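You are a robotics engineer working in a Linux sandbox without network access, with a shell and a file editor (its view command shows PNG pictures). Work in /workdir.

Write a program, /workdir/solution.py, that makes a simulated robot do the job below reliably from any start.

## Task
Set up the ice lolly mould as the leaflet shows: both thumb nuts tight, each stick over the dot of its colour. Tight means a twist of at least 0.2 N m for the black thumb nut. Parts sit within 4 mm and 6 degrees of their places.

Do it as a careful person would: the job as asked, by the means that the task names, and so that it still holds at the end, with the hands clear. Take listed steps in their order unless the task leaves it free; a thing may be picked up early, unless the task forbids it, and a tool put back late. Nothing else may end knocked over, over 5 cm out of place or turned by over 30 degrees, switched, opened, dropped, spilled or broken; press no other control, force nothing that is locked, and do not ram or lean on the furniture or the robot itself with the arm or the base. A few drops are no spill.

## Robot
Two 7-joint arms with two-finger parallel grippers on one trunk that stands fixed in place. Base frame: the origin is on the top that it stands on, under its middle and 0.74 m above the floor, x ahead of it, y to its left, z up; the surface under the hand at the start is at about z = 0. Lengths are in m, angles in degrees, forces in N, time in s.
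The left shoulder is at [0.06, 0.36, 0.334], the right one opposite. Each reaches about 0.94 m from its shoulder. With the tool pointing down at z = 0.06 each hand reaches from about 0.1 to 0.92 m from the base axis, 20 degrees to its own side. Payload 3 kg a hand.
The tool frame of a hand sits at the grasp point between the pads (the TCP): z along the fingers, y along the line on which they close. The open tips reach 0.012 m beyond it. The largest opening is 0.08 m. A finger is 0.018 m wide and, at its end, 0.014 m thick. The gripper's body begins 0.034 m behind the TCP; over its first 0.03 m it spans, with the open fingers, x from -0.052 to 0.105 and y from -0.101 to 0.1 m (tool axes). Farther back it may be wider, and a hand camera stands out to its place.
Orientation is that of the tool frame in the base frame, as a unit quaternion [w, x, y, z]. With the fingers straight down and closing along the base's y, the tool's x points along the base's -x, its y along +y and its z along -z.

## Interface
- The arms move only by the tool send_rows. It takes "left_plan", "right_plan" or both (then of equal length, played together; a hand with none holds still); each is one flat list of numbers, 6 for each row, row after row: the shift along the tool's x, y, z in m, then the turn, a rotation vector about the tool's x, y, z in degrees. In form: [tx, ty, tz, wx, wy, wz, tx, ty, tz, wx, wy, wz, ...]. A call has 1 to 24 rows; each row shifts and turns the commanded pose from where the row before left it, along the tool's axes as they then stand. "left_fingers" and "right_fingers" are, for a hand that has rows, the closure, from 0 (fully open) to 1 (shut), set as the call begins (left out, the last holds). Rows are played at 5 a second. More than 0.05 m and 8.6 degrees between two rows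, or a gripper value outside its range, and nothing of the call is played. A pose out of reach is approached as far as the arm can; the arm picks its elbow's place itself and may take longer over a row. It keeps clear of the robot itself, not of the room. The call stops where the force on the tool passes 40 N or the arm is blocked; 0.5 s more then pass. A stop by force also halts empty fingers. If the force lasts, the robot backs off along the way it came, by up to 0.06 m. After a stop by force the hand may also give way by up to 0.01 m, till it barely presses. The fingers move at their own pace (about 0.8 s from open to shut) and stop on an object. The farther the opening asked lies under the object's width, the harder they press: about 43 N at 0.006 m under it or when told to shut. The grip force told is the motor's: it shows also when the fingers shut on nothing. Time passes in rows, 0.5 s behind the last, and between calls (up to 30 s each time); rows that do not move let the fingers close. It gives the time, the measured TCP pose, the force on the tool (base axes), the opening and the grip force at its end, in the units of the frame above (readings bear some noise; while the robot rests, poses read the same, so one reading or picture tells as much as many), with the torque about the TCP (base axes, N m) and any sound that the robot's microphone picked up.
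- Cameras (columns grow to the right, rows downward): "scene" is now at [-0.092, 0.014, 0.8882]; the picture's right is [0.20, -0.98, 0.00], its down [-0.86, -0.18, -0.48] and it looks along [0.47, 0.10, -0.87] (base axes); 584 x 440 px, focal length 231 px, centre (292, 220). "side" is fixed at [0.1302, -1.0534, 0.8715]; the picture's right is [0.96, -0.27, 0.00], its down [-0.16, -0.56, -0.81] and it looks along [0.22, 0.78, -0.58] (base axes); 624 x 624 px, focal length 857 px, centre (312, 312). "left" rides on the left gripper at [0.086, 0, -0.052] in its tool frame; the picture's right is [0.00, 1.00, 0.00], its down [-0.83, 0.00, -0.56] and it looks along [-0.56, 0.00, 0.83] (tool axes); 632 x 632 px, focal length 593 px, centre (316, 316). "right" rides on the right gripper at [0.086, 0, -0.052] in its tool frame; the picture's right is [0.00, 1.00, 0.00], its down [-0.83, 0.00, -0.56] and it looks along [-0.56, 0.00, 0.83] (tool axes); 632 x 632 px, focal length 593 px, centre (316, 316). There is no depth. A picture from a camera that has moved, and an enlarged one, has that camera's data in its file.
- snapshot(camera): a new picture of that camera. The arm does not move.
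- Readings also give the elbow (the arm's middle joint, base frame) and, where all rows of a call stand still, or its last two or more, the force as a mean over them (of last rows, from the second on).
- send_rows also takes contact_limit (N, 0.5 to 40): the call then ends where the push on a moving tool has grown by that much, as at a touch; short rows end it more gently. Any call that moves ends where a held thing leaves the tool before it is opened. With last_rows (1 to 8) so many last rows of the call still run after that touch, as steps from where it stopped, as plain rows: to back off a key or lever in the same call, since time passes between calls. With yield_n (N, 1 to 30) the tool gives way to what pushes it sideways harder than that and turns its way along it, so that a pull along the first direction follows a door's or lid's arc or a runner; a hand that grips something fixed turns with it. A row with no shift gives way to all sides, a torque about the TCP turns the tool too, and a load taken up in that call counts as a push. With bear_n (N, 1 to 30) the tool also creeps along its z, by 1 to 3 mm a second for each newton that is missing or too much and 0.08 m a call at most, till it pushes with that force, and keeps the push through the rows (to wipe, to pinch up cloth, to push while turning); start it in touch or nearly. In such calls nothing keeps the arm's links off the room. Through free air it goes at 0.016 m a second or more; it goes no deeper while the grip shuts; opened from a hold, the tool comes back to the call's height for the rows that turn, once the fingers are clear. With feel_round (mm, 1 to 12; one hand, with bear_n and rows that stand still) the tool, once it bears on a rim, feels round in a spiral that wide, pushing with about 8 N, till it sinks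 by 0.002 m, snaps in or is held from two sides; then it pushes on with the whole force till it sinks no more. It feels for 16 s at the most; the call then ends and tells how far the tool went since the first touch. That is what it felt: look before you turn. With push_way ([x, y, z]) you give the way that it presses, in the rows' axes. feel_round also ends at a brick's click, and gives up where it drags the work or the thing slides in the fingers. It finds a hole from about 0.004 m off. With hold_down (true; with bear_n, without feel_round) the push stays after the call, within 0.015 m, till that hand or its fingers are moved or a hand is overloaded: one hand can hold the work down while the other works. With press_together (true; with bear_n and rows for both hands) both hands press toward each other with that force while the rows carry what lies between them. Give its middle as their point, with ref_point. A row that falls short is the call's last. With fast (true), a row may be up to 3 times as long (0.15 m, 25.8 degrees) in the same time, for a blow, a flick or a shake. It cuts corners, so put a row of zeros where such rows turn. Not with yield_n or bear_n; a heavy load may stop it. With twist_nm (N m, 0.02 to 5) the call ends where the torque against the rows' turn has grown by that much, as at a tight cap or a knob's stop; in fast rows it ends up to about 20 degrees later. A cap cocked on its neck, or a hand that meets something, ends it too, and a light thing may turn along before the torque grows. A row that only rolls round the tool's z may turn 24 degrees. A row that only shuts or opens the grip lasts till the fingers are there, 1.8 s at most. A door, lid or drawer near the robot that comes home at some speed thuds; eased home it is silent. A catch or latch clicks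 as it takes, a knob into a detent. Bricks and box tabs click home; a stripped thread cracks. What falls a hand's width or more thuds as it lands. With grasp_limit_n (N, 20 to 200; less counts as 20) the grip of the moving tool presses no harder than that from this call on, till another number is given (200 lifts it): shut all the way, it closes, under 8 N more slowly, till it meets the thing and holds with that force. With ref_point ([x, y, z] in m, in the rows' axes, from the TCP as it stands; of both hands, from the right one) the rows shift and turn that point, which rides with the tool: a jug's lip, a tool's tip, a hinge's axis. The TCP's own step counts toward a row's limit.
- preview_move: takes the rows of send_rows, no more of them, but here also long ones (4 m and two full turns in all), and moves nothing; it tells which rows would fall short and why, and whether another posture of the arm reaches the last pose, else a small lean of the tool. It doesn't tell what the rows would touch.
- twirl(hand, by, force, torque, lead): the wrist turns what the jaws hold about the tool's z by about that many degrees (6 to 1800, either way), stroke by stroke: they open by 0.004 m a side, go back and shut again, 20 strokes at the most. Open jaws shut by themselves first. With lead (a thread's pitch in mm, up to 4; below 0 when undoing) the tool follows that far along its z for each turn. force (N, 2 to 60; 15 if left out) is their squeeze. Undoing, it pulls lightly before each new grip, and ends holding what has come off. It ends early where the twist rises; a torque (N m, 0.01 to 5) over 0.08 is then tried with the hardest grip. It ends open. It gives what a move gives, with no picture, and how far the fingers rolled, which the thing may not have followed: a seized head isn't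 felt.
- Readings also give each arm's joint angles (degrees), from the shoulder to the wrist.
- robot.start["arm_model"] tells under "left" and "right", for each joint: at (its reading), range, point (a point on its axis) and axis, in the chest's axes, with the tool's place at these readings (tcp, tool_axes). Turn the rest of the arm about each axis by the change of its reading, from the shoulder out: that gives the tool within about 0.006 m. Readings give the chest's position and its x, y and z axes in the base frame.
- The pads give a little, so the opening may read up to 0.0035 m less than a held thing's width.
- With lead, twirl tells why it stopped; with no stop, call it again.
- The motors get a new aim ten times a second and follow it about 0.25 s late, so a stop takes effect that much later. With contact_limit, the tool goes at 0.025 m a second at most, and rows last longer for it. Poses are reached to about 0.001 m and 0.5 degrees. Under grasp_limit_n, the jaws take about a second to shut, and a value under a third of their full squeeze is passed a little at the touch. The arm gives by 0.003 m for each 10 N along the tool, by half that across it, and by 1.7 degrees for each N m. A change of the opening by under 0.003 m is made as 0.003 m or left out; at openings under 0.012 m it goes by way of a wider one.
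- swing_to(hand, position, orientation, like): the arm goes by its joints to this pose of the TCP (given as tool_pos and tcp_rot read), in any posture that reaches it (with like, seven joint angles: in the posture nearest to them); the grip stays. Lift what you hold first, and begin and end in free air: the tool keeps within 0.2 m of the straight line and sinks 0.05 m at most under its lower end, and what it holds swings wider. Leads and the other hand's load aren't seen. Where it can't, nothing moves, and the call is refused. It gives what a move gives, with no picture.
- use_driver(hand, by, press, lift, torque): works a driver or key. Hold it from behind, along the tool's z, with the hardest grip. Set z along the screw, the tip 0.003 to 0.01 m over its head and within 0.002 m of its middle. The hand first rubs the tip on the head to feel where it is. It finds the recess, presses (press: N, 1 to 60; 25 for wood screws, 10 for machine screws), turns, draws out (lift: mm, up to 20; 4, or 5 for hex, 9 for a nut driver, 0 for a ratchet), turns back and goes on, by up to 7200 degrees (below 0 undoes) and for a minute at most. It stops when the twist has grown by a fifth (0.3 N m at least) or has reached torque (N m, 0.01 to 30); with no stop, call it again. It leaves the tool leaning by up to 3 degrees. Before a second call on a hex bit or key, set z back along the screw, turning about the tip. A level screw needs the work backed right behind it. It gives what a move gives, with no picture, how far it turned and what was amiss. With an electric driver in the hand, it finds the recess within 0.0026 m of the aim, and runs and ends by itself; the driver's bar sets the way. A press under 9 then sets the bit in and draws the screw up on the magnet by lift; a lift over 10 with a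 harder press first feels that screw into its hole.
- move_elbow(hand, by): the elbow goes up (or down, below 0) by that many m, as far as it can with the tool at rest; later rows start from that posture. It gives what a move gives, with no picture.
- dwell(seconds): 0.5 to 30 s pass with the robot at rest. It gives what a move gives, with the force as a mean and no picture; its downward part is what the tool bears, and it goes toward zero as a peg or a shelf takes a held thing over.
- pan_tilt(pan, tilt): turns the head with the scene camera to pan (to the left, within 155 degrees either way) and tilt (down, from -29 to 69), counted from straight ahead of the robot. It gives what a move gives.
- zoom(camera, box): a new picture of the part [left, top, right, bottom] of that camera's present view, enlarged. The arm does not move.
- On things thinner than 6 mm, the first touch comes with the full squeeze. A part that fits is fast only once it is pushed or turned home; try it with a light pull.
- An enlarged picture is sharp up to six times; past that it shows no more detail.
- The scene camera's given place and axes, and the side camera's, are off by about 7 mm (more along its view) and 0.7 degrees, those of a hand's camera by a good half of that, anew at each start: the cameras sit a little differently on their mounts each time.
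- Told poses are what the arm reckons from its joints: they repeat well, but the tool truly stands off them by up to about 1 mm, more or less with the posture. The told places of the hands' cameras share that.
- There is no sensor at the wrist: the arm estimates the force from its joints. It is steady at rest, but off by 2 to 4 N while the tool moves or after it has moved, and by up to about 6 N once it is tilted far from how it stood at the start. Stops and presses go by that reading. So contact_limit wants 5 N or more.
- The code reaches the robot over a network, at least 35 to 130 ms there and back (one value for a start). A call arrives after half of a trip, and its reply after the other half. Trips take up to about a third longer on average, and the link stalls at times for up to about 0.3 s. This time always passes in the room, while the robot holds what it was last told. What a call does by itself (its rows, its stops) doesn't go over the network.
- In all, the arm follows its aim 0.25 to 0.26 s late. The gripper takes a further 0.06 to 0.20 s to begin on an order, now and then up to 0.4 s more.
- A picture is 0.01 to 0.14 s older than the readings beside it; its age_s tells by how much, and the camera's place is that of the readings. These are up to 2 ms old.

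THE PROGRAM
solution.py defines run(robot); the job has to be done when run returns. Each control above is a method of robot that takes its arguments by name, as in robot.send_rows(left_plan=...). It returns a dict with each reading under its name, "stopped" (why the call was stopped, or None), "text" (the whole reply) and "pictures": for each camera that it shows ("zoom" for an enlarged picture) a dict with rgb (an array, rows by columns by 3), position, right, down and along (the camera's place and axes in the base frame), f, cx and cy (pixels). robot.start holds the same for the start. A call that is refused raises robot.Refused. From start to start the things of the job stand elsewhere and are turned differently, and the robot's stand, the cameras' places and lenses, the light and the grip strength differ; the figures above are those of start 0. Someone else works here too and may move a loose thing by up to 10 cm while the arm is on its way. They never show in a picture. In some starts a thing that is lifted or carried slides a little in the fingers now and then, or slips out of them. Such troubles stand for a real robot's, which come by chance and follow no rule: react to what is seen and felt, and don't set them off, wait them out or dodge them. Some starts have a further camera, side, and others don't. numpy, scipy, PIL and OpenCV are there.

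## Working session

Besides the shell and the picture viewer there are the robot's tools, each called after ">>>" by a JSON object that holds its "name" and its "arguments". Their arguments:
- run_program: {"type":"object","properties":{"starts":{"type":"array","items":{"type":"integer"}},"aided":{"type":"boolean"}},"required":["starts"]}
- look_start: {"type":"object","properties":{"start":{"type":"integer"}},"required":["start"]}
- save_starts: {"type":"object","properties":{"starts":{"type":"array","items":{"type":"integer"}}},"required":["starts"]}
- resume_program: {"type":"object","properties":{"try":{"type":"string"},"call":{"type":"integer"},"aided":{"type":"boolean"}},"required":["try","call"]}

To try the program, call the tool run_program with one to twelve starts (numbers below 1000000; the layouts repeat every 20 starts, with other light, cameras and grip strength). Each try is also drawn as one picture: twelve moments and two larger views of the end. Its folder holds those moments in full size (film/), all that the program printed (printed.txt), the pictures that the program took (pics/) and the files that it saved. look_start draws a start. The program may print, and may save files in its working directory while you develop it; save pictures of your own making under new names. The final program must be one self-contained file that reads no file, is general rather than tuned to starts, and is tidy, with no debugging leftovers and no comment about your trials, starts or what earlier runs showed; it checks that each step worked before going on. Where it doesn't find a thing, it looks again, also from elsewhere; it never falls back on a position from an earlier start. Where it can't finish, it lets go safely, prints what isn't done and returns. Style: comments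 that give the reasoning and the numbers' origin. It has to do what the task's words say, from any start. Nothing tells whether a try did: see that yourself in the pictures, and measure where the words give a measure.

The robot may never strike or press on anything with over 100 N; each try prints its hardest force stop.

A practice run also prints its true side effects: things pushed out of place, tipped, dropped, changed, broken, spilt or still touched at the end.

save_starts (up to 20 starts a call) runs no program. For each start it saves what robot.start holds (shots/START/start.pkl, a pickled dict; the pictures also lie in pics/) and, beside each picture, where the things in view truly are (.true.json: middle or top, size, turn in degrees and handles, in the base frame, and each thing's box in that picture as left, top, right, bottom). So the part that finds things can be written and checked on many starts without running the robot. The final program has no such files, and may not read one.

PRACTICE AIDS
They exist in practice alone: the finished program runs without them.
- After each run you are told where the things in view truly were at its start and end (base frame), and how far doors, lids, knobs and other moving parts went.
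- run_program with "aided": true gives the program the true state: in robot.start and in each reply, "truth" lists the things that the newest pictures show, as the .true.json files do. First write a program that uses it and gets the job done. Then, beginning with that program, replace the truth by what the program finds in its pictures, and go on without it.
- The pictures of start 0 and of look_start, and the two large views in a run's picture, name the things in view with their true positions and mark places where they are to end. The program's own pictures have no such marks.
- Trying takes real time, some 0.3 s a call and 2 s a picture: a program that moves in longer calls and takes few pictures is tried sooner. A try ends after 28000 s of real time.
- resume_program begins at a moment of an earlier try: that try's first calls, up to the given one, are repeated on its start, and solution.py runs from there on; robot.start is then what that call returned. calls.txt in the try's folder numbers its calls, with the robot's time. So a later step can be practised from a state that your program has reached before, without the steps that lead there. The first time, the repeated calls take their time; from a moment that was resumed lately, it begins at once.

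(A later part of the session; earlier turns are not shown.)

```bash
cd /workdir && cat src/p6_handle*.py
```

```text
# ---------------------------------------------------------------- handling parts

CARRY_Z = 0.15      # a carried part's foot clears the tallest thing, a seated stick
SPREAD = 0.016      # the fingers' opening beyond a part's width as they come down on it
RELEASE = 0.009     # and as they let go, which fits between two seated sticks
HOVER = 0.003       # a part's foot over the mouth of its seat while it is lined up


class Grip:
    """A way to hold a part.  The hand may lean, but only about the line of its pads.

    at: a pose in the part's frame, with y along that line.  The fingers' corners come
    down to its origin, and go past it sideways by no more than past.
    """

    def __init__(self, at, lean, width, cost=0.0, past=1.0):
        c, s = np.cos(np.radians(lean)), np.sin(np.radians(lean))
        aside = np.sign(s) * max(0, 0.012 * abs(s) + 0.009 * abs(c) - past)
        self.tool = at @ pose(aside, 0, 0.012 * c + 0.009 * abs(s)) @ DOWN @ pose(pitch=lean)
        self.at, self.lean, self.width = at, lean, width
        self.cost = cost + abs(lean) / 15


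def rim_grips(shape):
    """Grips from all round on a cup's flange or a stick's collar, with the pads closing along
    the part.  If it lies alongside the frame, the palm has room only this way."""
    body, rim = shape.solids[:2]
    for yaw in range(0, 360, 15):
        ahead, aside, height = (rim @ turn(2, yaw)).T
        wall = (body @ turn(2, yaw))[:, 0].max()
        at = pose(yaw=yaw) @ pose(wall, aside[ahead > wall].mean(), height.mean(), pitch=90)
        if ahead.max() > wall + 0.0028:
            yield from (Grip(at @ pose(0, off, 0, side), 0, np.ptp(height), 12)
                        for side in (90, -90) for off in (-0.004, 0.004))


# Close to its own foot an arm reaches the table only with the hand leaning.  A part
# that lies is taken at 40 to 50 degrees, since the hand can then lean back as far to
# stand it up.  The grips beyond 60 degrees serve to lay it down somewhere better.
LEANS = (0, 10, -10, 20, -20, 25, -25, 30, -30, 40, -40, 45, -45, 50, -50, 60, -60)
ACROSS = (70, -70, 90, -90, 110, -110, 130, -130)
GRIPS = {
    # By the band over the flange.  Only the narrow ends are free between seated cups.
    CUP: [Grip(pose(0, 0, -0.011, yaw), lean, 0.045, 0, 0.011)
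          for yaw in (0, 180) for lean in LEANS + ACROSS[:4]]
    + [Grip(pose(0, 0, -0.011, yaw), lean, 0.023, 0.5) for yaw in (90, 270) for lean in LEANS + ACROSS[:4]]
    + [Grip(pose(0, 0, -0.06, yaw), lean, width, 0, 0.007) for lean in ACROSS
       for yaw, width in ((0, 0.0415), (180, 0.0415), (90, 0.0205), (270, 0.0205))]
    + [Grip(pose(0, 0, -0.07, yaw, 180), lean, width, 6) for lean in (0, 25, -25)          # upside down
       for yaw, width in ((0, 0.0375), (180, 0.0375), (90, 0.017), (270, 0.017))]
    + [*rim_grips(CUP)],
    # The tips end just short of the underside, which comes to lie on the cups' rims.
    # At the bar's middle the palm would meet the sticks in the tray.
    BAR: [Grip(pose(x, 0, -0.0068, yaw), lean, 0.03, abs(x) / 0.06 + 5 * (abs(x) > 0.06))
          for x in (0, 0.03, -0.03, 0.06, -0.06, 0.1, -0.1) for yaw in (0, 180)
          for lean in (0, 15, -15, 30, -30, 45, -45)],
    # Between an arm's foot and the sticks, only a narrow sector may be free.
    NUT: [Grip(pose(0, 0, -0.013 if abs(lean) < 45 else -0.011, yaw), lean, 0.026, yaw % 15 / 3, 0.012)
          for yaw in range(0, 360, 5) for lean in LEANS[:-2] if abs(lean) > 20 or yaw % 15 == 0]
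    + [Grip(pose(0, 0, -0.005, yaw, 90) @ pose(0, 0, -0.008, side), lean, 0.026, 4)        # on its rim
       for yaw in range(0, 360, 10) for side in (0, 180) for lean in (0, -20)]
    + [Grip(pose(0, 0, -0.002, yaw, 180), lean, 0.026, 2 * (not lean), 0.012)              # on its back
       for yaw in range(0, 360, 15) for lean in (0, -20, -25, 45, 50)],
    # By the handle's faces; lying flat it offers only the edges of handle and blade.
    **dict.fromkeys(STICKS.values(), [
        Grip(pose(0, 0, -0.02, yaw), lean, 0.006, 0, 0.005 if abs(lean) > 35 else 1)
        for yaw in (90, 270) for lean in LEANS + ACROSS] + [
        Grip(pose(0, 0, z, yaw), lean, width, 1, 0.0027) for yaw in (0, 180)
        for z, width, leans in ((-0.026, 0.013, LEANS[9:] + ACROSS[:6]),
                                (-0.068, 0.0095, ACROSS), (-0.092, 0.0095, ACROSS)) for lean in leans]
        + [*rim_grips(STICKS["pink"])])}
GRIPS = {shape: sorted(grips, key=lambda grip: grip.cost) for shape, grips in GRIPS.items()}


class Way:
    """How an arm gets down to a part's pose with a grip, and up again the same way."""

    def __init__(self, cost, arm, grip, where=None, low=None, top=None, joints=None):
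        self.cost, self.arm, self.grip, self.where = cost, arm, grip, where
        self.low = low                          # the tool where the plumb stretch begins
        self.top, self.joints = top, joints     # the tool and the posture at the upper end
        self.short = 0.0                        # how far over its seat the part is let go


def stance(shape, grip, rest):
    """A rest, spun about the part's own axis so that this grip can set it down; or None.
    Without a rest: the part as it hangs from an upright hand, to fall as it will."""
    if rest is None:
        where = rigid((DOWN @ inv(grip.tool))[:3, :3], 0) @ pose(*-shape.middle)
        return raised(where, -min(apply(where, shape.corners)[:, 2].min(), (where @ grip.tool)[2, 3] - 0.014))
    round_by = np.degrees(np.arctan2(*grip.at[:2, 1])) if shape is NUT else 0
    # So near the table a hand can lean by only 75 degrees in all.  But a nut that is let go
    # within 20 degrees of a rest rocks into it: from its back to its rim, and so to its foot.
    for rock, spin in itertools.product((0, 15, -15, 20, -20) if shape is NUT else (0,), (0, 180)):
        where = pose(pitch=rock) @ rest @ pose(yaw=spin + round_by)
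        where = raised(where, -apply(where, shape.corners)[:, 2].min())
        tool = where @ grip.tool
        lowest = box_room(hand_boxes(grip.width + SPREAD), tool, np.zeros((0, 3)))[1][:, 2].min()
        if abs(tool[2, 1]) < 0.16 and tool[2, 2] < -0.3 and lowest > 0.0004:
            return where
    return None


def swivel(view, grasp):
    """How far a held stick has turned between the pads, by where its colour ends."""
    shape, angles = view.held, np.arange(-20, 20, 0.2)
    uv = view.project(apply(view.tool, apply(inv(grasp), BLADE) @ turn(1, -angles)))
    end = uv[:, BLADE[:, 2] == -shape.depth].mean(1, keepdims=True)
    onward = unit(end - uv.mean(1, keepdims=True))
    # Seen edge on, the blade's outline goes on past the middle of its end.
    end = end + onward * ((uv - end) * onward).sum(2).max(1)[:, None, None]
    ahead, aside = grid(np.r_[-6:0, 1:7], range(-18, 19, 2)).T[..., None]
    r, g, b = rgb = pick(view.rgb, end + ahead * onward + aside * onward[..., ::-1] * (1, -1)).T
    tint = (KEYS[shape.key](r, g, b) / (rgb.max(0) + 30) / PURITY[shape.key]).clip(0, 1.5).reshape(2, 6, 19, -1)
    # The blade is a narrow strip, whereas table and bar also tint what lies beside it.
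    before, beyond = (tint[:, :, 6:13].max(2) - tint[:, :, [0, -1]].min(2)).mean(1)
    return angles[np.argmax((before - beyond).clip(0.3) - np.abs(angles) / 100)]    # 0, if it is hidden


def cheapest(ways):
    return sorted(filter(None, ways), key=lambda way: way.cost)


class Handler(Scout):
    """Takes parts up and sets them down."""

    def way(self, arm, grip, thing, where, spread, clutter, deep=0.03):
        """The way to a pose whose lowest stretch, deep, is plumb; None if there is none."""
        tool = where @ grip.tool
        if tool[2, 2] > -0.3 or self.hand_room(tool, grip.width + spread, clutter) < 0.0004:
            return None
        low, gap = above(tool, deep), grip.width + spread
        plumb = [low, above(tool, 0.015), tool]
        if self.reach(arm, plumb, gap, clutter)[1] is None:
            return None
        rise = max(CARRY_Z - apply(where, thing.shape.corners)[:, 2].min() - deep, 0.03)
        # Backing off along the fingers keeps the part in the camera's view.  Near its own
        # foot, the arm may only be able to rise if it also goes outward or leans the hand.
        outward = pose(*0.07 * unit(tool[:2, 3] - arm.shoulder[:2]), rise) @ low
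        tops = (low @ pose(z=rise / tool[2, 2]), raised(low, rise), outward,
                outward @ pose(pitch=20), outward @ pose(pitch=-20))
        for extra, top in enumerate(tops):
            between = [blend(top, low, t) for t in (0, 0.33, 0.67)]
            if min(load_room(thing.shape, T @ inv(grip.tool), clutter) for T in between) > 0.004:
                cost, joints = self.reach(arm, between + plumb, gap, clutter)
                if joints is not None:
                    return Way(cost + grip.cost + extra, arm, grip, where, low, top, joints)
        return None

    def way_in(self, arm, grip, thing, seat, clutter):
        """The cheapest way to a seat, or None.  A stick that is held askew is let go
        part way in, before the hand meets its neighbours; the slot guides it down."""
        # The camera must have the seat in view, and the tip of a stick held by its edges.
        if tilt(grip.at) or not -50 <= grip.lean <= (45 if 0.009 < grip.width < 0.014 else 60):
            return None
        for short in (0, 0.02, 0.035, 0.045) if seat.base.shape is BAR else (0,):
            for way in cheapest(self.way(arm, grip, thing, raised(goal, short), RELEASE, clutter,
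                                         seat.deep - short + 0.01) for goal in seat.goals(thing.shape)):
                way.short, way.cost = short, way.cost + 100 * short
                return way
        return None

    def pickups(self, thing):
        """A function that gives the way of an arm and a grip to a part."""
        clutter = self.clutter(but=[thing])

        @functools.cache
        def pickup(arm, grip):
            if thing not in self.held():
                return self.way(arm, grip, thing, thing.pose, SPREAD, clutter)
            return Way(0, arm, grip) if arm.held and arm.grip is grip else None

        return pickup

    def in_reach(self, thing, where, clutter):
        """Whether any hand could take a part up from this pose."""
        return any(self.way(arm, grip, thing, where, SPREAD, clutter)
                   for grip in GRIPS[thing.shape] for arm in self.arms)

    def see(self, thing, views):
        """Correct a loose part's pose from close pictures; the newest must show it there."""
        shape = thing.shape
        in_tray = shape in STICKS.values() and tilt(thing.pose) < 10
        slack = (0.004, 0.004, 0.001, 2, 3, 4) if in_tray else ON_ITS_FOOT
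        floor = self.floor(thing.pose[:3, 3]) - 0.002 if tilt(thing.pose) < 10 else -1
        where, score = fit(shape, thing.pose, views[-1:], slack, 25, floor=floor)
        log('see', shape.name, fmt(thing.pose), fmt(where), round(score, 2), looks_right(shape, where, views[-1]))  #DEV
        if score < (0.5 if looks_right(shape, where, views[-1]) else 0.8):
            self.lose(thing)
            raise Trouble(f"the {shape.name} is not where it was")
        # Two heights of view give its height too, unless it was moved between them.
        if len(views) > 1 and apart(where, thing.pose)[0] < 0.003:
            where = fit(shape, thing.pose, views, slack, 15, floor=floor)[0]
            log('   both', fmt(where))  #DEV
        thing.pose = self.settled(shape, where) if tilt(where) > 45 else where

    def pick_up(self, thing, way):
        arm, grip, name = way.arm, way.grip, thing.shape.name
        if arm.held:
            return
        arm.fingers(grip.width + SPREAD)
        self.travel(arm, way.joints)
        views = [arm.look()]
        if views[0].shows(views[0].project(apply(thing.pose, grip.tool[:3, 3]))):
            self.see(thing, views)
        # A last look from just above it, since it may be moved at any time.
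        arm.line(above(thing.pose @ grip.tool, 0.035), 0.12)
        self.see(thing, views + [arm.look()])
        if apart(thing.pose, way.where)[0] > 0.012:
            raise Trouble(f"the {name} has been moved")
        goal = thing.pose @ grip.tool
        # Beside a part that lies flat, the fingers may well touch the table.
        if not arm.line(goal, 0.02, touch=8) and apart(arm.tool, goal)[0] > 0.0025:
            arm.barred.append(goal)
            raise Trouble(f"the fingers met something on the way to the {name}")
        arm.fingers(0)
        if not -0.0035 < arm.gap - grip.width < 0.002:      # the pads give by up to 3.5 mm
            arm.fingers(min(arm.gap, grip.width) + SPREAD + abs(arm.gap - grip.width))
            arm.barred.append(goal)
            raise Trouble(f"the fingers did not close squarely on the {name}")
        # The pads have drawn it to their middle and squared it.
        held = inv(arm.tool) @ goal
        arm.grasp = grip.tool @ inv(pose(held[0, 3], 0, held[2, 3], pitch=rotvec(held)[1]))
        arm.held, arm.grip, arm.askew = thing, grip, False
        arm.taken = arm.look()
        arm.line(above(arm.aim, 0.03), 0.05)
        arm.line(way.top)

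    def see_held(self, view):
        """Measure how the part sits in the fingers, which fix all but a slide and a swivel
        between them.  Returns whether it has slid since it was taken."""
        arm, shape = view.arm, view.held
        stick, slid = shape in STICKS.values(), abs(drift(arm.taken, view)) > 2
        log('DRIFT' if slid else 'drift', shape.name, drift(arm.taken, view), view.match)  #DEV
        if shape in (CUP, NUT) and not slid:    # these show too little to better the grip as it was aimed
            return False

        def measured(guess, slack, reach, key=None):
            where, score = settle(CUP_CLOSE if shape is CUP else shape, [view],
                                  lambda six: view.tool @ nudge(six) @ inv(guess), slack, reach, key=key)
            return score, inv(where) @ view.tool

        angles = [swivel(view, arm.grasp)] if stick else range(-15, 16, 3)
        options = [measured(arm.grasp @ pose(x, 0, z, pitch=-angle), (0.002, 0.0007, 0.002, 1, 3, 1), 25)
                   for angle in angles for x, z in ((0, 0), (0.003, -0.002), (-0.003, 0.002))]     # along the view
        score, grasp = max(options, key=lambda option: option[0] - np.dot(apart(option[1], arm.grasp), (5, 0.004)))
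        still = measured(arm.grasp, (0.0007, 0.0007, 0.0007, 1, 3 if stick else 0.7, 1), 6, "any" if stick else None)
        view.info = score, still[0]  #DEV
        if still[0] > score - 0.06:         # nothing speaks for a new slide
            score, grasp = still
        log('held', shape.name, (1000 * (inv(grasp) @ arm.grasp)[:3, 3]).round(1), rotvec(inv(grasp) @ arm.grasp).round(1), np.round(view.info, 2))  #DEV
        if score > 0.5:
            arm.held.pose, arm.grasp = view.tool @ inv(grasp), grasp
            view.load = arm.held.solids()
        return slid

    def line_up(self, arm, seat, local):
        """Bring the held part to stand just over its seat, by eye; returns the seat's pose."""
        thing = arm.held
        if thing.shape is BAR:      # from straight above, the bar hides the frame
            for aside in (arm.aim @ pose(y=0.06), arm.aim @ pose(y=-0.06)):
                if self.hand_room(aside, arm.gap, self.clutter()) > 0.015 and arm.can_go(aside):
                    arm.line(aside)
                    break
        corners = thing.shape.corners
        foot = corners[corners[:, 2] < 0.001 - thing.shape.depth]
        views = []
        for attempt in range(7):
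            views = views[:1] + [arm.look()]
            # Close over the bar, a stick's tip takes on the bar's blue and seems shorter.
            if not attempt or thing.shape not in STICKS.values():
                slid = self.see_held(views[-1])
            if slid and thing.shape is NUT:     # the fingers hide too much of it to find its hole again
                arm.askew = True
                raise Trouble("the thumb nut has slid in the fingers")
            goal = self.see_base(seat.base, views) @ local
            wanted = raised(goal, seat.deep + HOVER)
            miss = apply(wanted, foot) - apply(thing.pose, foot)
            log('miss', (np.abs(miss).max(0) * 1000).round(2))  #DEV
            # The arm settles within about 0.5 mm by chance, so ask for less with each try.
            if (norm(miss[:, :2], axis=1).max() < seat.play * (0.5 + 0.1 * attempt)
                    and np.abs(miss[:, 2]).max() < HOVER / 2):
                break
            # After a short step, friction holds the joints about as far off their aim as before.
            lag = inv(views[-1].tool) @ arm.aim if np.abs(miss).max() < 0.005 else np.eye(4)
            arm.line(wanted @ arm.grasp @ blend(np.eye(4), lag, 0.7), 0.08, touch=8 * slid)
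        return goal

    def height(self, arm, goal):
        """How far the held part still is over a pose."""
        return (arm.tool - goal @ arm.grasp)[2, 3]

    def lower(self, arm, goal, height, speed):
        """Go plumb down to this height over the goal, or to a touch before that."""
        return arm.line(raised(arm.aim, height - self.height(arm, goal)), speed, touch=6)

    def feel_in(self, arm, width):
        """Bear down and feel round for the hole, within so many millimetres."""
        arm.call("send_rows", bear_n=8, feel_round=width, push_way=(-arm.tool[2, :3]).tolist(),
                 **{f"{arm.side}_plan": [0.0] * 12})
        arm.aim = arm.tool

    def insert(self, seat, way):
        """Take the held part to a seat, line it up and lower it in."""
        arm, shape = way.arm, way.arm.held.shape
        self.travel(arm, way.joints)
        local = inv(seat.base.pose) @ raised(way.where, -way.short)
        # If it met the rim though it looked right, the eye errs, and most likely along the
        # pads, where it has to judge depth.  So try to all sides, but farther that way.
        for dither in ((0, 0), (1.3, 0.7), (-1.3, -0.7), (2.6, -0.7), (-2.6, 0.7)):
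            goal = self.line_up(arm, seat, local @ pose(*seat.play * way.grip.at[:3, :2] @ dither))
            # Slowly at the mouth: a stop comes 0.25 s late, which is 2 mm or 7 N at this pace.
            self.lower(arm, goal, max(0, seat.deep - 0.008), 0.008)
            log('entry', dither, round(1000 * (seat.deep - self.height(arm, goal)), 1))  #DEV
            # On a rim, the arm's give alone lets the hand sink by 2 or 3 mm.
            on_rim = self.height(arm, goal) > seat.deep - 0.003
            if shape is NUT and on_rim:
                self.feel_in(arm, 3)
                log('felt', round(1000 * (seat.deep - self.height(arm, goal)), 1))  #DEV
            elif shape is not NUT and not on_rim:
                # The last millimetre it sinks by itself, and centres as it does.
                self.lower(arm, goal, way.short + 0.001, 0.025)
                if shape is BAR and self.height(arm, goal) > 0.003:     # it has caught on the studs
                    self.feel_in(arm, 2)
            if seat.deep - self.height(arm, goal) > min(0.007, seat.deep - 0.001):
                log('lowered', fmt(inv(goal) @ arm.tool @ inv(arm.grasp)))  #DEV
                return
            arm.line(raised(arm.aim, 0.015), 0.05)
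            arm.line(way.top)
        arm.barred.append(way.low)
        arm.askew = shape not in STICKS.values()    # a stick that lies is much harder to seat
        raise Trouble(f"the {shape.name} does not go in")

    def let_go(self, way):
        """Open the fingers a little and go back up."""
        arm = way.arm
        arm.held.pose, arm.held = way.where, None
        arm.fingers(arm.grip.width + RELEASE)
        arm.line(raised(arm.aim, 0.03), 0.05)
        arm.line(way.top)

    def spare_places(self, shape, rest, clutter):
        """Shifts and turns that bring a rest to bare table with room all round, the handiest first."""
        spots = grid(np.arange(0.15, 0.62, 0.03), np.arange(self.ends[0] + 0.12, self.ends[1] - 0.12, 0.03))
        # An arm works best about 0.45 m from its shoulder.
        awkward = sum((norm(spots - arm.shoulder[:2], axis=1) - 0.45) ** 2 for arm in self.arms)
        taken = np.zeros((0, 2))
        for spot in spots[np.argsort(awkward)]:
            if norm(taken - spot, axis=1).min(initial=1) > 0.07:
                for yaw in range(0, 360, 30):
                    if load_room(shape, pose(*spot, 0, yaw) @ rest, clutter) > 0.015:
                        taken = np.vstack([taken, spot])
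                        yield pose(*spot, 0, yaw)

    def set_down(self, way):
        """Stand the held part on the table."""
        arm, thing = way.arm, way.arm.held
        self.travel(arm, way.joints)
        self.see_held(arm.look())
        arm.line(raised(way.where, 0.015) @ arm.grasp)
        slid = self.see_held(arm.look())
        arm.line(way.where @ arm.grasp, 0.01, touch=5)
        self.let_go(way)
        if slid or tilt(way.where) > 10:        # it may have tipped or rolled
            self.find_again(thing)

    def openings(self, thing, clutter):
        """Level shifts that take a part to where a hand has more room, the best first."""
        bottom = apply(thing.pose, thing.shape.corners)[:, 2].min()
        beside = np.asfortranarray(clutter[clutter[:, 2] > bottom + 0.006])
        tall = clutter[clutter[:, 2] > bottom + 0.035, :2]      # higher than the palm can be
        feet = np.array([(0, 0), *(arm.shoulder[:2] for arm in self.arms)])
        found = []
        for yaw in range(0, 360, 15):
            for length in np.arange(0.02, 0.15, 0.02):
                shift = turn(2, yaw) @ (length, 0, 0)
                x, y, _ = place = thing.centre + shift
                edge = min(x - BENCH[0][0], self.wall - x, y - self.ends[0], self.ends[1] - y)
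                from_feet = norm(feet - place[:2], axis=1).min()
                if (edge < 0.04 + length / 2 or from_feet < 0.08 + length / 2
                        or not load_room(thing.shape, pose(*shift) @ thing.pose, beside)):
                    break
                # The palm reaches 0.1 m to each side, and an arm wants 0.3 m from its foot.
                merit = min(0.13, norm(tall - place[:2], axis=1).min()) + min(0.3, from_feet) / 2
                found += [(merit - abs(length - 0.06) / 10, shift)] * int(length > 0.03)
        return [shift for _, shift in sorted(found, key=lambda entry: -entry[0])]

    def plan_push(self, thing, shift, on_top):
        """The arm, its posture and the tool's pose to begin a push with; or None."""
        clutter, everything = self.clutter(but=[thing]), self.clutter()
        points = apply(thing.pose, thing.shape.skin)
        foot = points[points[:, 2] < points[:, 2].min() + 0.02]
        axes = pose(*foot.mean(0)[:2], max(points[:, 2].min(), self.floor(foot).min()) + 0.002,
                    np.degrees(np.arctan2(shift[1], shift[0])))
        ahead, aside, _ = apply(inv(axes), foot).T
        tips = pose(*thing.centre) if on_top else axes @ pose(ahead[np.abs(aside) < 0.022].min(initial=0) - 0.023)
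        for lean, yaw in itertools.product((0, 25, -25, 45, -45, 65), range(0, 360, 30)):
            start = tips @ Grip(pose(yaw=yaw), lean, 0).tool
            down = [raised(start, z) for z in (0.12, 0.09, 0.05, 0)]
            if on_top or all(self.hand_room(tool, 0, everything) > 0.001 for tool in down[::-1]):
                path = down + [pose(*t * shift) @ start for t in (0.33, 0.67)] + [pose(*shift) @ T for T in down[::-1]]
                for arm in self.arms:
                    if (joints := self.reach(arm, path, 0, clutter)[1]) is not None:
                        return arm, joints, start
        return None

    def sweep(self, thing, into_reach=False):
        """Slide a part toward the open with the shut fingers: from behind, or where there
        is no room for that, by their rubber tips on its top.  False if there is no way to."""
        clutter = self.clutter(but=[thing])
        shifts = (shift for shift in self.openings(thing, clutter)[::2]
                  if not into_reach or self.in_reach(thing, pose(*shift) @ thing.pose, clutter))
        for on_top, shift in itertools.product((False, True), itertools.islice(shifts, 30)):
            shift = shift + 0.008 * unit(shift) * (not on_top)      # the fingers begin that far behind it
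            if plan := self.plan_push(thing, shift, on_top):
                arm, joints, start = plan
                log('PUSH', thing.shape.name, arm.side, on_top, into_reach, (1000 * shift).round(), fmt(start))  #DEV
                arm.fingers(0.002)
                self.travel(arm, joints)
                arm.barred.append(start)        # if it does no good, another push may
                arm.line(raised(start, 0.05))
                arm.line(start, 0.01, touch=5)
                arm.line(pose(*shift) @ arm.aim, 0.025, touch=12)
                thing.pose = pose(*(arm.aim - start)[:2, 3]) @ thing.pose
                arm.line(raised(arm.aim, 0.12), 0.1)
                self.find_again(thing)
                return True
        return False
```

```bash
cd /workdir && cat src/p7_job*.py
```

```text
# ---------------------------------------------------------------- the job

LEAD = 1.25             # mm a turn: the studs are M8
TORQUE = 0.32           # N m: the 0.2 asked for, and a margin for the arm's estimate
SQUEEZE = 26            # N: the jaws then yield at 0.36 N m; the loose frame stands 0.5
NUT_Z = BAR_Z + NUT.depth
NO_PLAN = (np.inf, None, None)      # a plan: its cost, the way to the part and the way on


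def better(*plans):
    return min(plans, key=lambda plan: plan[0])


class Job(Handler):
    def __init__(self, robot):
        super().__init__(robot)
        self.tight = []
        self.tried = []         # the remedies used since the last step that worked

    def transfer(self, thing, pickup, seat):
        """The best plan that takes a part to a seat with one grip."""
        clutter = self.clutter(but=[thing])
        best = NO_PLAN
        for grip, arm in itertools.product(GRIPS[thing.shape], [arm for arm in self.arms if not (arm.held and arm.askew)]):
            up = 2 * grip.cost < best[0] - 0.5 and pickup(arm, grip)
            down = up and up.cost + grip.cost < best[0] - 0.5 and self.way_in(arm, grip, thing, seat, clutter)
            if down:
                best = better(best, (up.cost + down.cost, up, down))
        return best

    def detour(self, thing, pickup, seat=None):
        """The best plan that takes a part to a spare place; if a seat is given, to one from
        which it can be taken on to that."""
        shape, clutter = thing.shape, self.clutter(but=[thing])
        holds = list(itertools.product(self.arms, GRIPS[shape]))
        ups = cheapest(pickup(*hold) for hold in holds)
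        holds = [(arm, grip) for arm, grip in holds if ups and seat and (shape is not NUT or grip.at[1, 1] == 1)]
        onward = cheapest(self.way_in(*hold, thing, seat, clutter) for hold in holds)
        if onward and shape in (CUP, NUT):      # these may have to be righted in stages
            onward += cheapest(Way(10 + grip.cost, arm, grip) for arm, grip in holds
                               if stance(shape, grip, RESTS[shape][int(tilt(grip.at) > 170)]) is not None)

        def best_at(place, options, spread):
            pairs = [(way, self.way(way.arm, way.grip, thing, place @ where, spread, clutter))
                     for way, where in options]
            return better(NO_PLAN, *((a.cost + b.cost, a, b) for a, b in pairs if b))

        for rest in RESTS[shape] + [None] * (not seat):
            firsts, seconds = ([(way, where) for way in ways
                                if (where := stance(shape, way.grip, rest)) is not None][:4]
                               for ways in (ups, onward))
            places = self.spare_places(shape, firsts[0][1], clutter) if firsts and (seconds or not seat) else []
            best = NO_PLAN
            for count, place in enumerate(places):
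                cost, up, down = best_at(place, firsts, RELEASE)
                if cost < best[0]:
                    best = better(best, (cost + (best_at(place, seconds, SPREAD)[0] if seat else 0), up, down))
                if count > 48 and best[1]:
                    break
            if best[1]:
                return best
        return NO_PLAN

    def put_aside(self, thing, pickup=None, seat=None):
        """Take a part to a spare place.  False if there is no way to."""
        _, up, down = self.detour(thing, pickup or self.pickups(thing), seat)
        if up:
            log('DETOUR', thing.shape.name, up.arm.side, round(up.cost, 1), round(down.cost, 1), up.grip.lean, bool(seat), fmt(up.grip.at), fmt(thing.pose), fmt(down.where))  #DEV
            self.pick_up(thing, up)
            self.set_down(down)
        return bool(up)

    def obstacles(self, thing, others):
        """The fewest of the others that must go for a hand to get at a part; none if that won't do."""
        def helps(gone):
            return self.in_reach(thing, thing.pose, self.clutter(but=[thing, *gone]))

        if not helps(others):
            return []
        for other in others[::-1]:
            rest = [one for one in others if one is not other]
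            others = rest if helps(rest) else others
        return others

    def make_room(self, things, seats=()):
        """Where no hand gets at parts or their seats, move them, or else what is in the way."""
        places = [thing.centre for thing in things] + [seat.pose[:3, 3] for seat in seats]
        # The hand reaches 0.15 m from its fingers, and clears what is under 0.03 m high.
        gaps = {other: cdist(places, points).min() for other in self.loose() if other not in things
                and (points := apply(other.pose, other.shape.skin))[:, 2].max() > 0.03}
        others = sorted((other for other in gaps if gaps[other] < 0.15), key=gaps.get)
        fallen = [other for other in others if tilt(other.pose) > 10]
        astray = [thing for thing in self.loose() if thing in things
                  and (tilt(thing.pose) > 10 or thing.shape not in STICKS.values())]
        # Each remedy with what it applies to, and how often it is worth trying.  The sure ones come first.
        remedies = [(self.park, [posture for posture in PARKED if posture is not self.rest], 1),
                    (self.put_aside, self.held() or astray, 2),
                    (functools.partial(self.sweep, into_reach=True), astray, 4),
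                    (self.put_aside, (other for thing in astray for other in self.obstacles(thing, others)), 4),
                    (self.put_aside, fallen, 3),
                    (self.sweep, astray, 4),
                    (self.put_aside, others, 3)]
        for i, (remedy, cases, limit) in enumerate(remedies[:2 if self.held() else None]):
            if self.tried.count(i) < limit and any(map(remedy, cases)):
                # Once anything has been moved, the idle arm's other posture is worth a new try.
                self.tried = [k for k in self.tried if k or not i] + [i]
                return
        raise Trouble(f"no hand gets at the {things[0].shape.name}")

    def advance(self, shape):
        """Seat one part of a shape, or else bring one to a better place."""
        save(self)  #DEV
        things, seats = self.held() or self.loose(shape), self.seats(shape)
        if not things:
            raise Trouble(f"no loose {shape.name} was found")
        for thing, seat in itertools.product(self.loose(shape), seats):
            if shape is not NUT and is_at(shape, thing.pose, seat.pose, seat.deep) and self.ease_home(thing, seat):
                return
        pickups = [self.pickups(thing) for thing in things]
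        plans = [[self.transfer(thing, pickup, seat) for seat in seats] for thing, pickup in zip(things, pickups)]
        # Pair all parts and seats, so that an easy move doesn't use up a part that a hard seat needs.
        costs = np.array([[min(plan[0], 30) for plan in row] for row in plans])
        for i, j in sorted(zip(*linear_sum_assignment(costs)), key=lambda pair: costs[pair]):
            _, up, down = plans[i][j]
            if up:
                log('PLAN', shape.name, up.arm.side, round(up.cost, 1), round(down.cost, 1), up.grip.lean, down.short, seats[j].index, fmt(up.grip.at), fmt(things[i].pose))  #DEV
                self.pick_up(things[i], up)
                self.insert(seats[j], down)
                self.leave_seated(seats[j], down)
                return
            # A stick that has lain is held by its edges, with the hand leaning along the bar.
            # Where there is no room for that, it is first stood up in the tray.
            slots = self.tray_slots() if shape in STICKS.values() and (self.held() or tilt(things[i].pose) > 10) else []
            _, up, down, slot = better(NO_PLAN + (None,), *(self.transfer(things[i], pickups[i], slot) + (slot,)
                                                            for slot in slots))
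            if up:
                log('TRAY', shape.name, up.arm.side, round(up.cost, 1), round(down.cost, 1), up.grip.lean, fmt(up.grip.at), fmt(things[i].pose))  #DEV
                self.pick_up(things[i], up)
                self.insert(slot, down)
                self.let_go(down)
                return
            if any(self.put_aside(things[i], pickups[i], seat) for seat in [seats[j], *slots]):
                return
        self.make_room(things, seats)

    def leave_seated(self, seat, way):
        """Let a part go and see that it has gone home; in doubt, from several sides."""
        thing = way.arm.held
        self.let_go(way)
        if is_at(thing.shape, find_seated(thing.shape, seat.pose, [way.arm.look()], seat.deep), seat.pose):
            thing.pose, thing.seat = seat.pose, seat.index
        else:
            self.find_again(thing)

    def ease_home(self, thing, seat):
        """Take a part that hangs in its seat by its high end and feel it down.  False if no hand gets at it."""
        clutter = self.clutter(but=[thing])
        ways = cheapest(self.way(arm, grip, thing, thing.pose, RELEASE, clutter, seat.deep + 0.01)
                        for arm in self.arms for grip in GRIPS[thing.shape] if abs(grip.lean) <= 30)
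        if not ways:
            return False
        way = min(ways, key=lambda way: way.cost - 1000 * (thing.pose @ way.grip.at)[2, 3])
        arm, goal = way.arm, thing.pose @ way.grip.tool
        log('EASE', arm.side, fmt(way.grip.at))  #DEV
        arm.fingers(way.grip.width + RELEASE)
        self.travel(arm, way.joints)
        arm.barred.append(goal)         # if it does no good, another grip may
        arm.line(way.low)
        if not arm.line(goal, 0.02, touch=8):
            raise Trouble(f"the fingers met something on the way to the {thing.shape.name}")
        arm.fingers(0)
        arm.held, arm.grip, arm.grasp = thing, way.grip, way.grip.tool
        arm.taken = arm.look()
        self.feel_in(arm, 2)
        self.leave_seated(seat, way)
        return True

    def plan_strokes(self, nut):
        """The way to stand plumb over a nut, and how far the hand can roll there in one go."""
        clutter, plan = self.clutter(but=[nut]), NO_PLAN
        # The pads reach its head at every height if the tips stay 0.003 m over the bar.
        where = level(nut.pose, NUT_Z + 0.001)
        for way in cheapest(self.way(arm, grip, nut, where, SPREAD, clutter)
                            for arm in self.arms for grip in GRIPS[NUT] if not grip.cost):
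            # Strokes are as long as the wrist and the room for the hand's camera allow.
            poses = [where @ way.grip.tool @ pose(yaw=roll) for roll in range(0, 151, 15)]
            for stroke in (150, 105, 75, 45):
                if way.cost + 500 / stroke < plan[0]:
                    cost = self.reach(way.arm, poses[:1 + stroke // 15], 0.04, clutter)[0]
                    plan = better(plan, (way.cost + 500 / stroke + cost, way, stroke))
        plan[1] and log('TIGHTEN', plan[1].arm.side, round(plan[0], 1), plan[2], plan[1].joints.round())  #DEV
        return plan[1:]

    def straddle(self, nut, way):
        """Centre the open fingers over a nut's stud by eye, and bring them down round it."""
        self.see_base(self.frame, [way.arm.look()])
        start = level(nut.pose, NUT_Z + 0.001) @ way.grip.tool
        way.arm.line(raised(start, 0.02))
        if not way.arm.line(start, 0.02, touch=8):
            raise Trouble("the fingers met something on the way to the thumb nut")

    def wind(self, nut, way, stroke):
        """Turn stroke by stroke, till the twist rises or the hand has dragged the frame aside."""
        arm, start = way.arm, way.arm.aim
        for _ in range(1200 // stroke):
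            arm.line(start)
            stopped = arm.call("twirl", hand=arm.side, by=stroke, torque=TORQUE, lead=LEAD)["stopped"]
            arm.aim = arm.tool
            if arm.gap < way.grip.width + 0.004:    # where it has no room, it ends with the jaws shut
                arm.fingers(way.grip.width + SPREAD)
            if stopped and "nothing" in stopped:
                self.lose(nut)
                raise Trouble("the thumb nut is not on its stud")
            if stopped and "rose to the torque" not in stopped and "too hard" not in stopped:
                arm.barred += [way.low @ pose(yaw=roll) for roll in range(-30, 31, 15)]
                raise Trouble(f"the thumb nut could not be turned: {stopped}")
            if stopped or norm((arm.tool - start)[:2, 3]) > 0.0025:
                return

    def wrench(self, way):
        """Turn a nut on with the jaws as a torque wrench; True once it forces them apart.

        The arm's own torque readings are off by up to 0.2 N m, but the opening is exact.
        The head is an octagon, 0.002 m wider over its corners, with sides of 0.0103 m.  So
        it takes over 0.2 N m to lift even the weakest jaws (20 N) off its flats, and with
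        the pads' friction 0.014 m times their squeeze.
        """
        arm, start, least = way.arm, way.arm.aim, np.inf
        for _ in range(2):      # going back by one side, the jaws meet the head as they left it
            arm.line(start)
            arm.fingers(0, SQUEEZE)
            for roll in range(5, 46, 5):
                least = min(least, arm.gap)
                arm.line(start @ pose(yaw=roll))
                log('WRENCH', roll, arm.gap, arm.read("finger_force"), arm.read("ft_torque")[2])  #DEV
                if forced := arm.gap > least + 0.0013:
                    break
            arm.fingers(way.grip.width + SPREAD)
            if forced:
                break
        return forced

    def tighten(self, nut):
        """Run a nut down its stud until it is tight."""
        save(self)  #DEV
        way, stroke = self.plan_strokes(nut)
        if not way:
            self.make_room([nut])
            return
        arm = way.arm
        arm.fingers(way.grip.width + SPREAD)
        self.travel(arm, way.joints)
        # From the lead-in to the bar it is 8 mm, or 6.4 turns: two rounds, if none is cut short.
        for _ in range(12):
            self.straddle(nut, way)
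            self.wind(nut, way, stroke)
            arm.line(raised(arm.aim, 0.04), 0.06)
            # Off the stud's axis, dragging the frame raises the twist too.  So centre anew.
            self.straddle(nut, way)
            tight = self.wrench(way)
            arm.line(raised(arm.aim, 0.04), 0.06)
            if tight:
                view = arm.look()
                nut.pose[2, 3] = NUT_Z
                self.see_base(self.frame, [view])
                self.confirm(nut, [view])
                self.tight.append(nut)
                return
        arm.barred.append(way.low)
        raise Trouble("the thumb nut does not get tight")

    def confirm(self, thing, views):
        """Check by eye that a seated part is in its place."""
        if not is_at(thing.shape, find_seated(thing.shape, thing.pose, views), thing.pose):
            self.lose(thing)
            raise Trouble(f"the {thing.shape.name} does not sit in its place")

    def last_look(self):
        """Check the whole mould from both sides.  The nuts keep the bar on, and the bar the cups in."""
        middle = apply(self.frame.pose, (0, 0, BAR_Z))
        arm = min(self.arms, key=lambda arm: abs(norm(middle - arm.shoulder) - 0.5))
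        views = [self.view_of(arm, middle, heading(self.frame.pose) + side, 0.31) for side in (90, -90)]
        views = [view for view in views if view] or self.overhead()
        self.see_base(self.frame, views)
        for thing in self.seated(NUT, *STICKS.values()):
            self.confirm(thing, views)

    def undone(self):
        """What is left to do, in the leaflet's order, each with the step that does it."""
        left = []
        for shape, count in COUNTS.items():
            if shape is NUT:
                left += [("a thumb nut is not tight", self.tighten, nut)
                         for nut in self.seated(NUT) if nut not in self.tight]
            left += [(f"a {shape.name} is not in its place", self.advance, shape)] * (count - len(self.seated(shape)))
        return left

    def lift(self, arm):
        """Bring a hand up from among the things, in short steps that the arm can make."""
        if not arm.held and arm.read("finger_force") > 5:
            arm.fingers(arm.gap + RELEASE)
        clutter = self.clutter()
        for _ in range(5):
            if arm.aim[2, 3] > CARRY_Z + (arm.held.shape.depth if arm.held else 0):
                return
            up = above(arm.aim, 0.035)
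            steps = [up, arm.aim @ pose(z=-0.035), pose(*0.025 * unit(up[:2, 3] - arm.shoulder[:2])) @ up]
            steps.sort(key=lambda step: self.reach(arm, [step], arm.gap, clutter)[1] is None)
            arm.line(next(filter(arm.can_go, steps), arm.aim), 0.05)

    def work(self):
        """Do step after step.  After a trouble, look again and go on from what is seen."""
        surveys, troubles, fewest, fresh = 0, 0, np.inf, False
        # Without a trouble there are 17 steps; a detour adds one.
        for _ in range(80):
            try:
                if not fresh:
                    self.robot.tag = 'review' if self.ends else 'survey'  #DEV
                    for arm in self.arms:
                        self.lift(arm)
                    if self.ends:
                        self.review()
                    else:
                        surveys += 1
                        self.survey(surveys - 1)
                fresh = False
                if not self.undone():
                    self.robot.tag = 'last'  #DEV
                    return self.last_look()
                _, step, what = self.undone()[0]
                for thing in self.held():
                    if thing.shape is not what:     # it was taken up only to make room
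                        step, what = self.put_aside, thing
                self.robot.tag = getattr(what, 'name', 'twirl').split()[-1]  #DEV
                step(what)
                fresh = True
                if len(self.undone()) < fewest:
                    troubles, fewest, self.tried = 0, len(self.undone()), []
                    self.park(PARKED[0])
                    for arm in self.arms:
                        arm.barred.clear()
            except Trouble as trouble:
                print(f"Trouble: {trouble}.")
                log('TROUBLE', trouble)  #DEV
                if isinstance(trouble, Slip):
                    self.lose(trouble.thing)
                troubles += 1
                if troubles > 7:        # in a row, with nothing gained
                    return None

    def leave(self):
        """Put down what is still held, and take the hands away."""
        for arm in sorted(self.arms, key=lambda arm: not arm.held):
            with contextlib.suppress(Trouble):
                self.lift(arm)
                if arm.held:
                    self.put_aside(arm.held)
            with contextlib.suppress(Trouble):
                if not arm.held:
                    self.travel(arm, self.rest)


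def run(robot):
    job = Job(robot)
    try:
        job.work()
    finally:
        job.leave()
    left = [text for text, _, _ in job.undone()]
    print("Not done: " + "; ".join(left) + "." if left else "The mould is set up, and both nuts are tight.")
```

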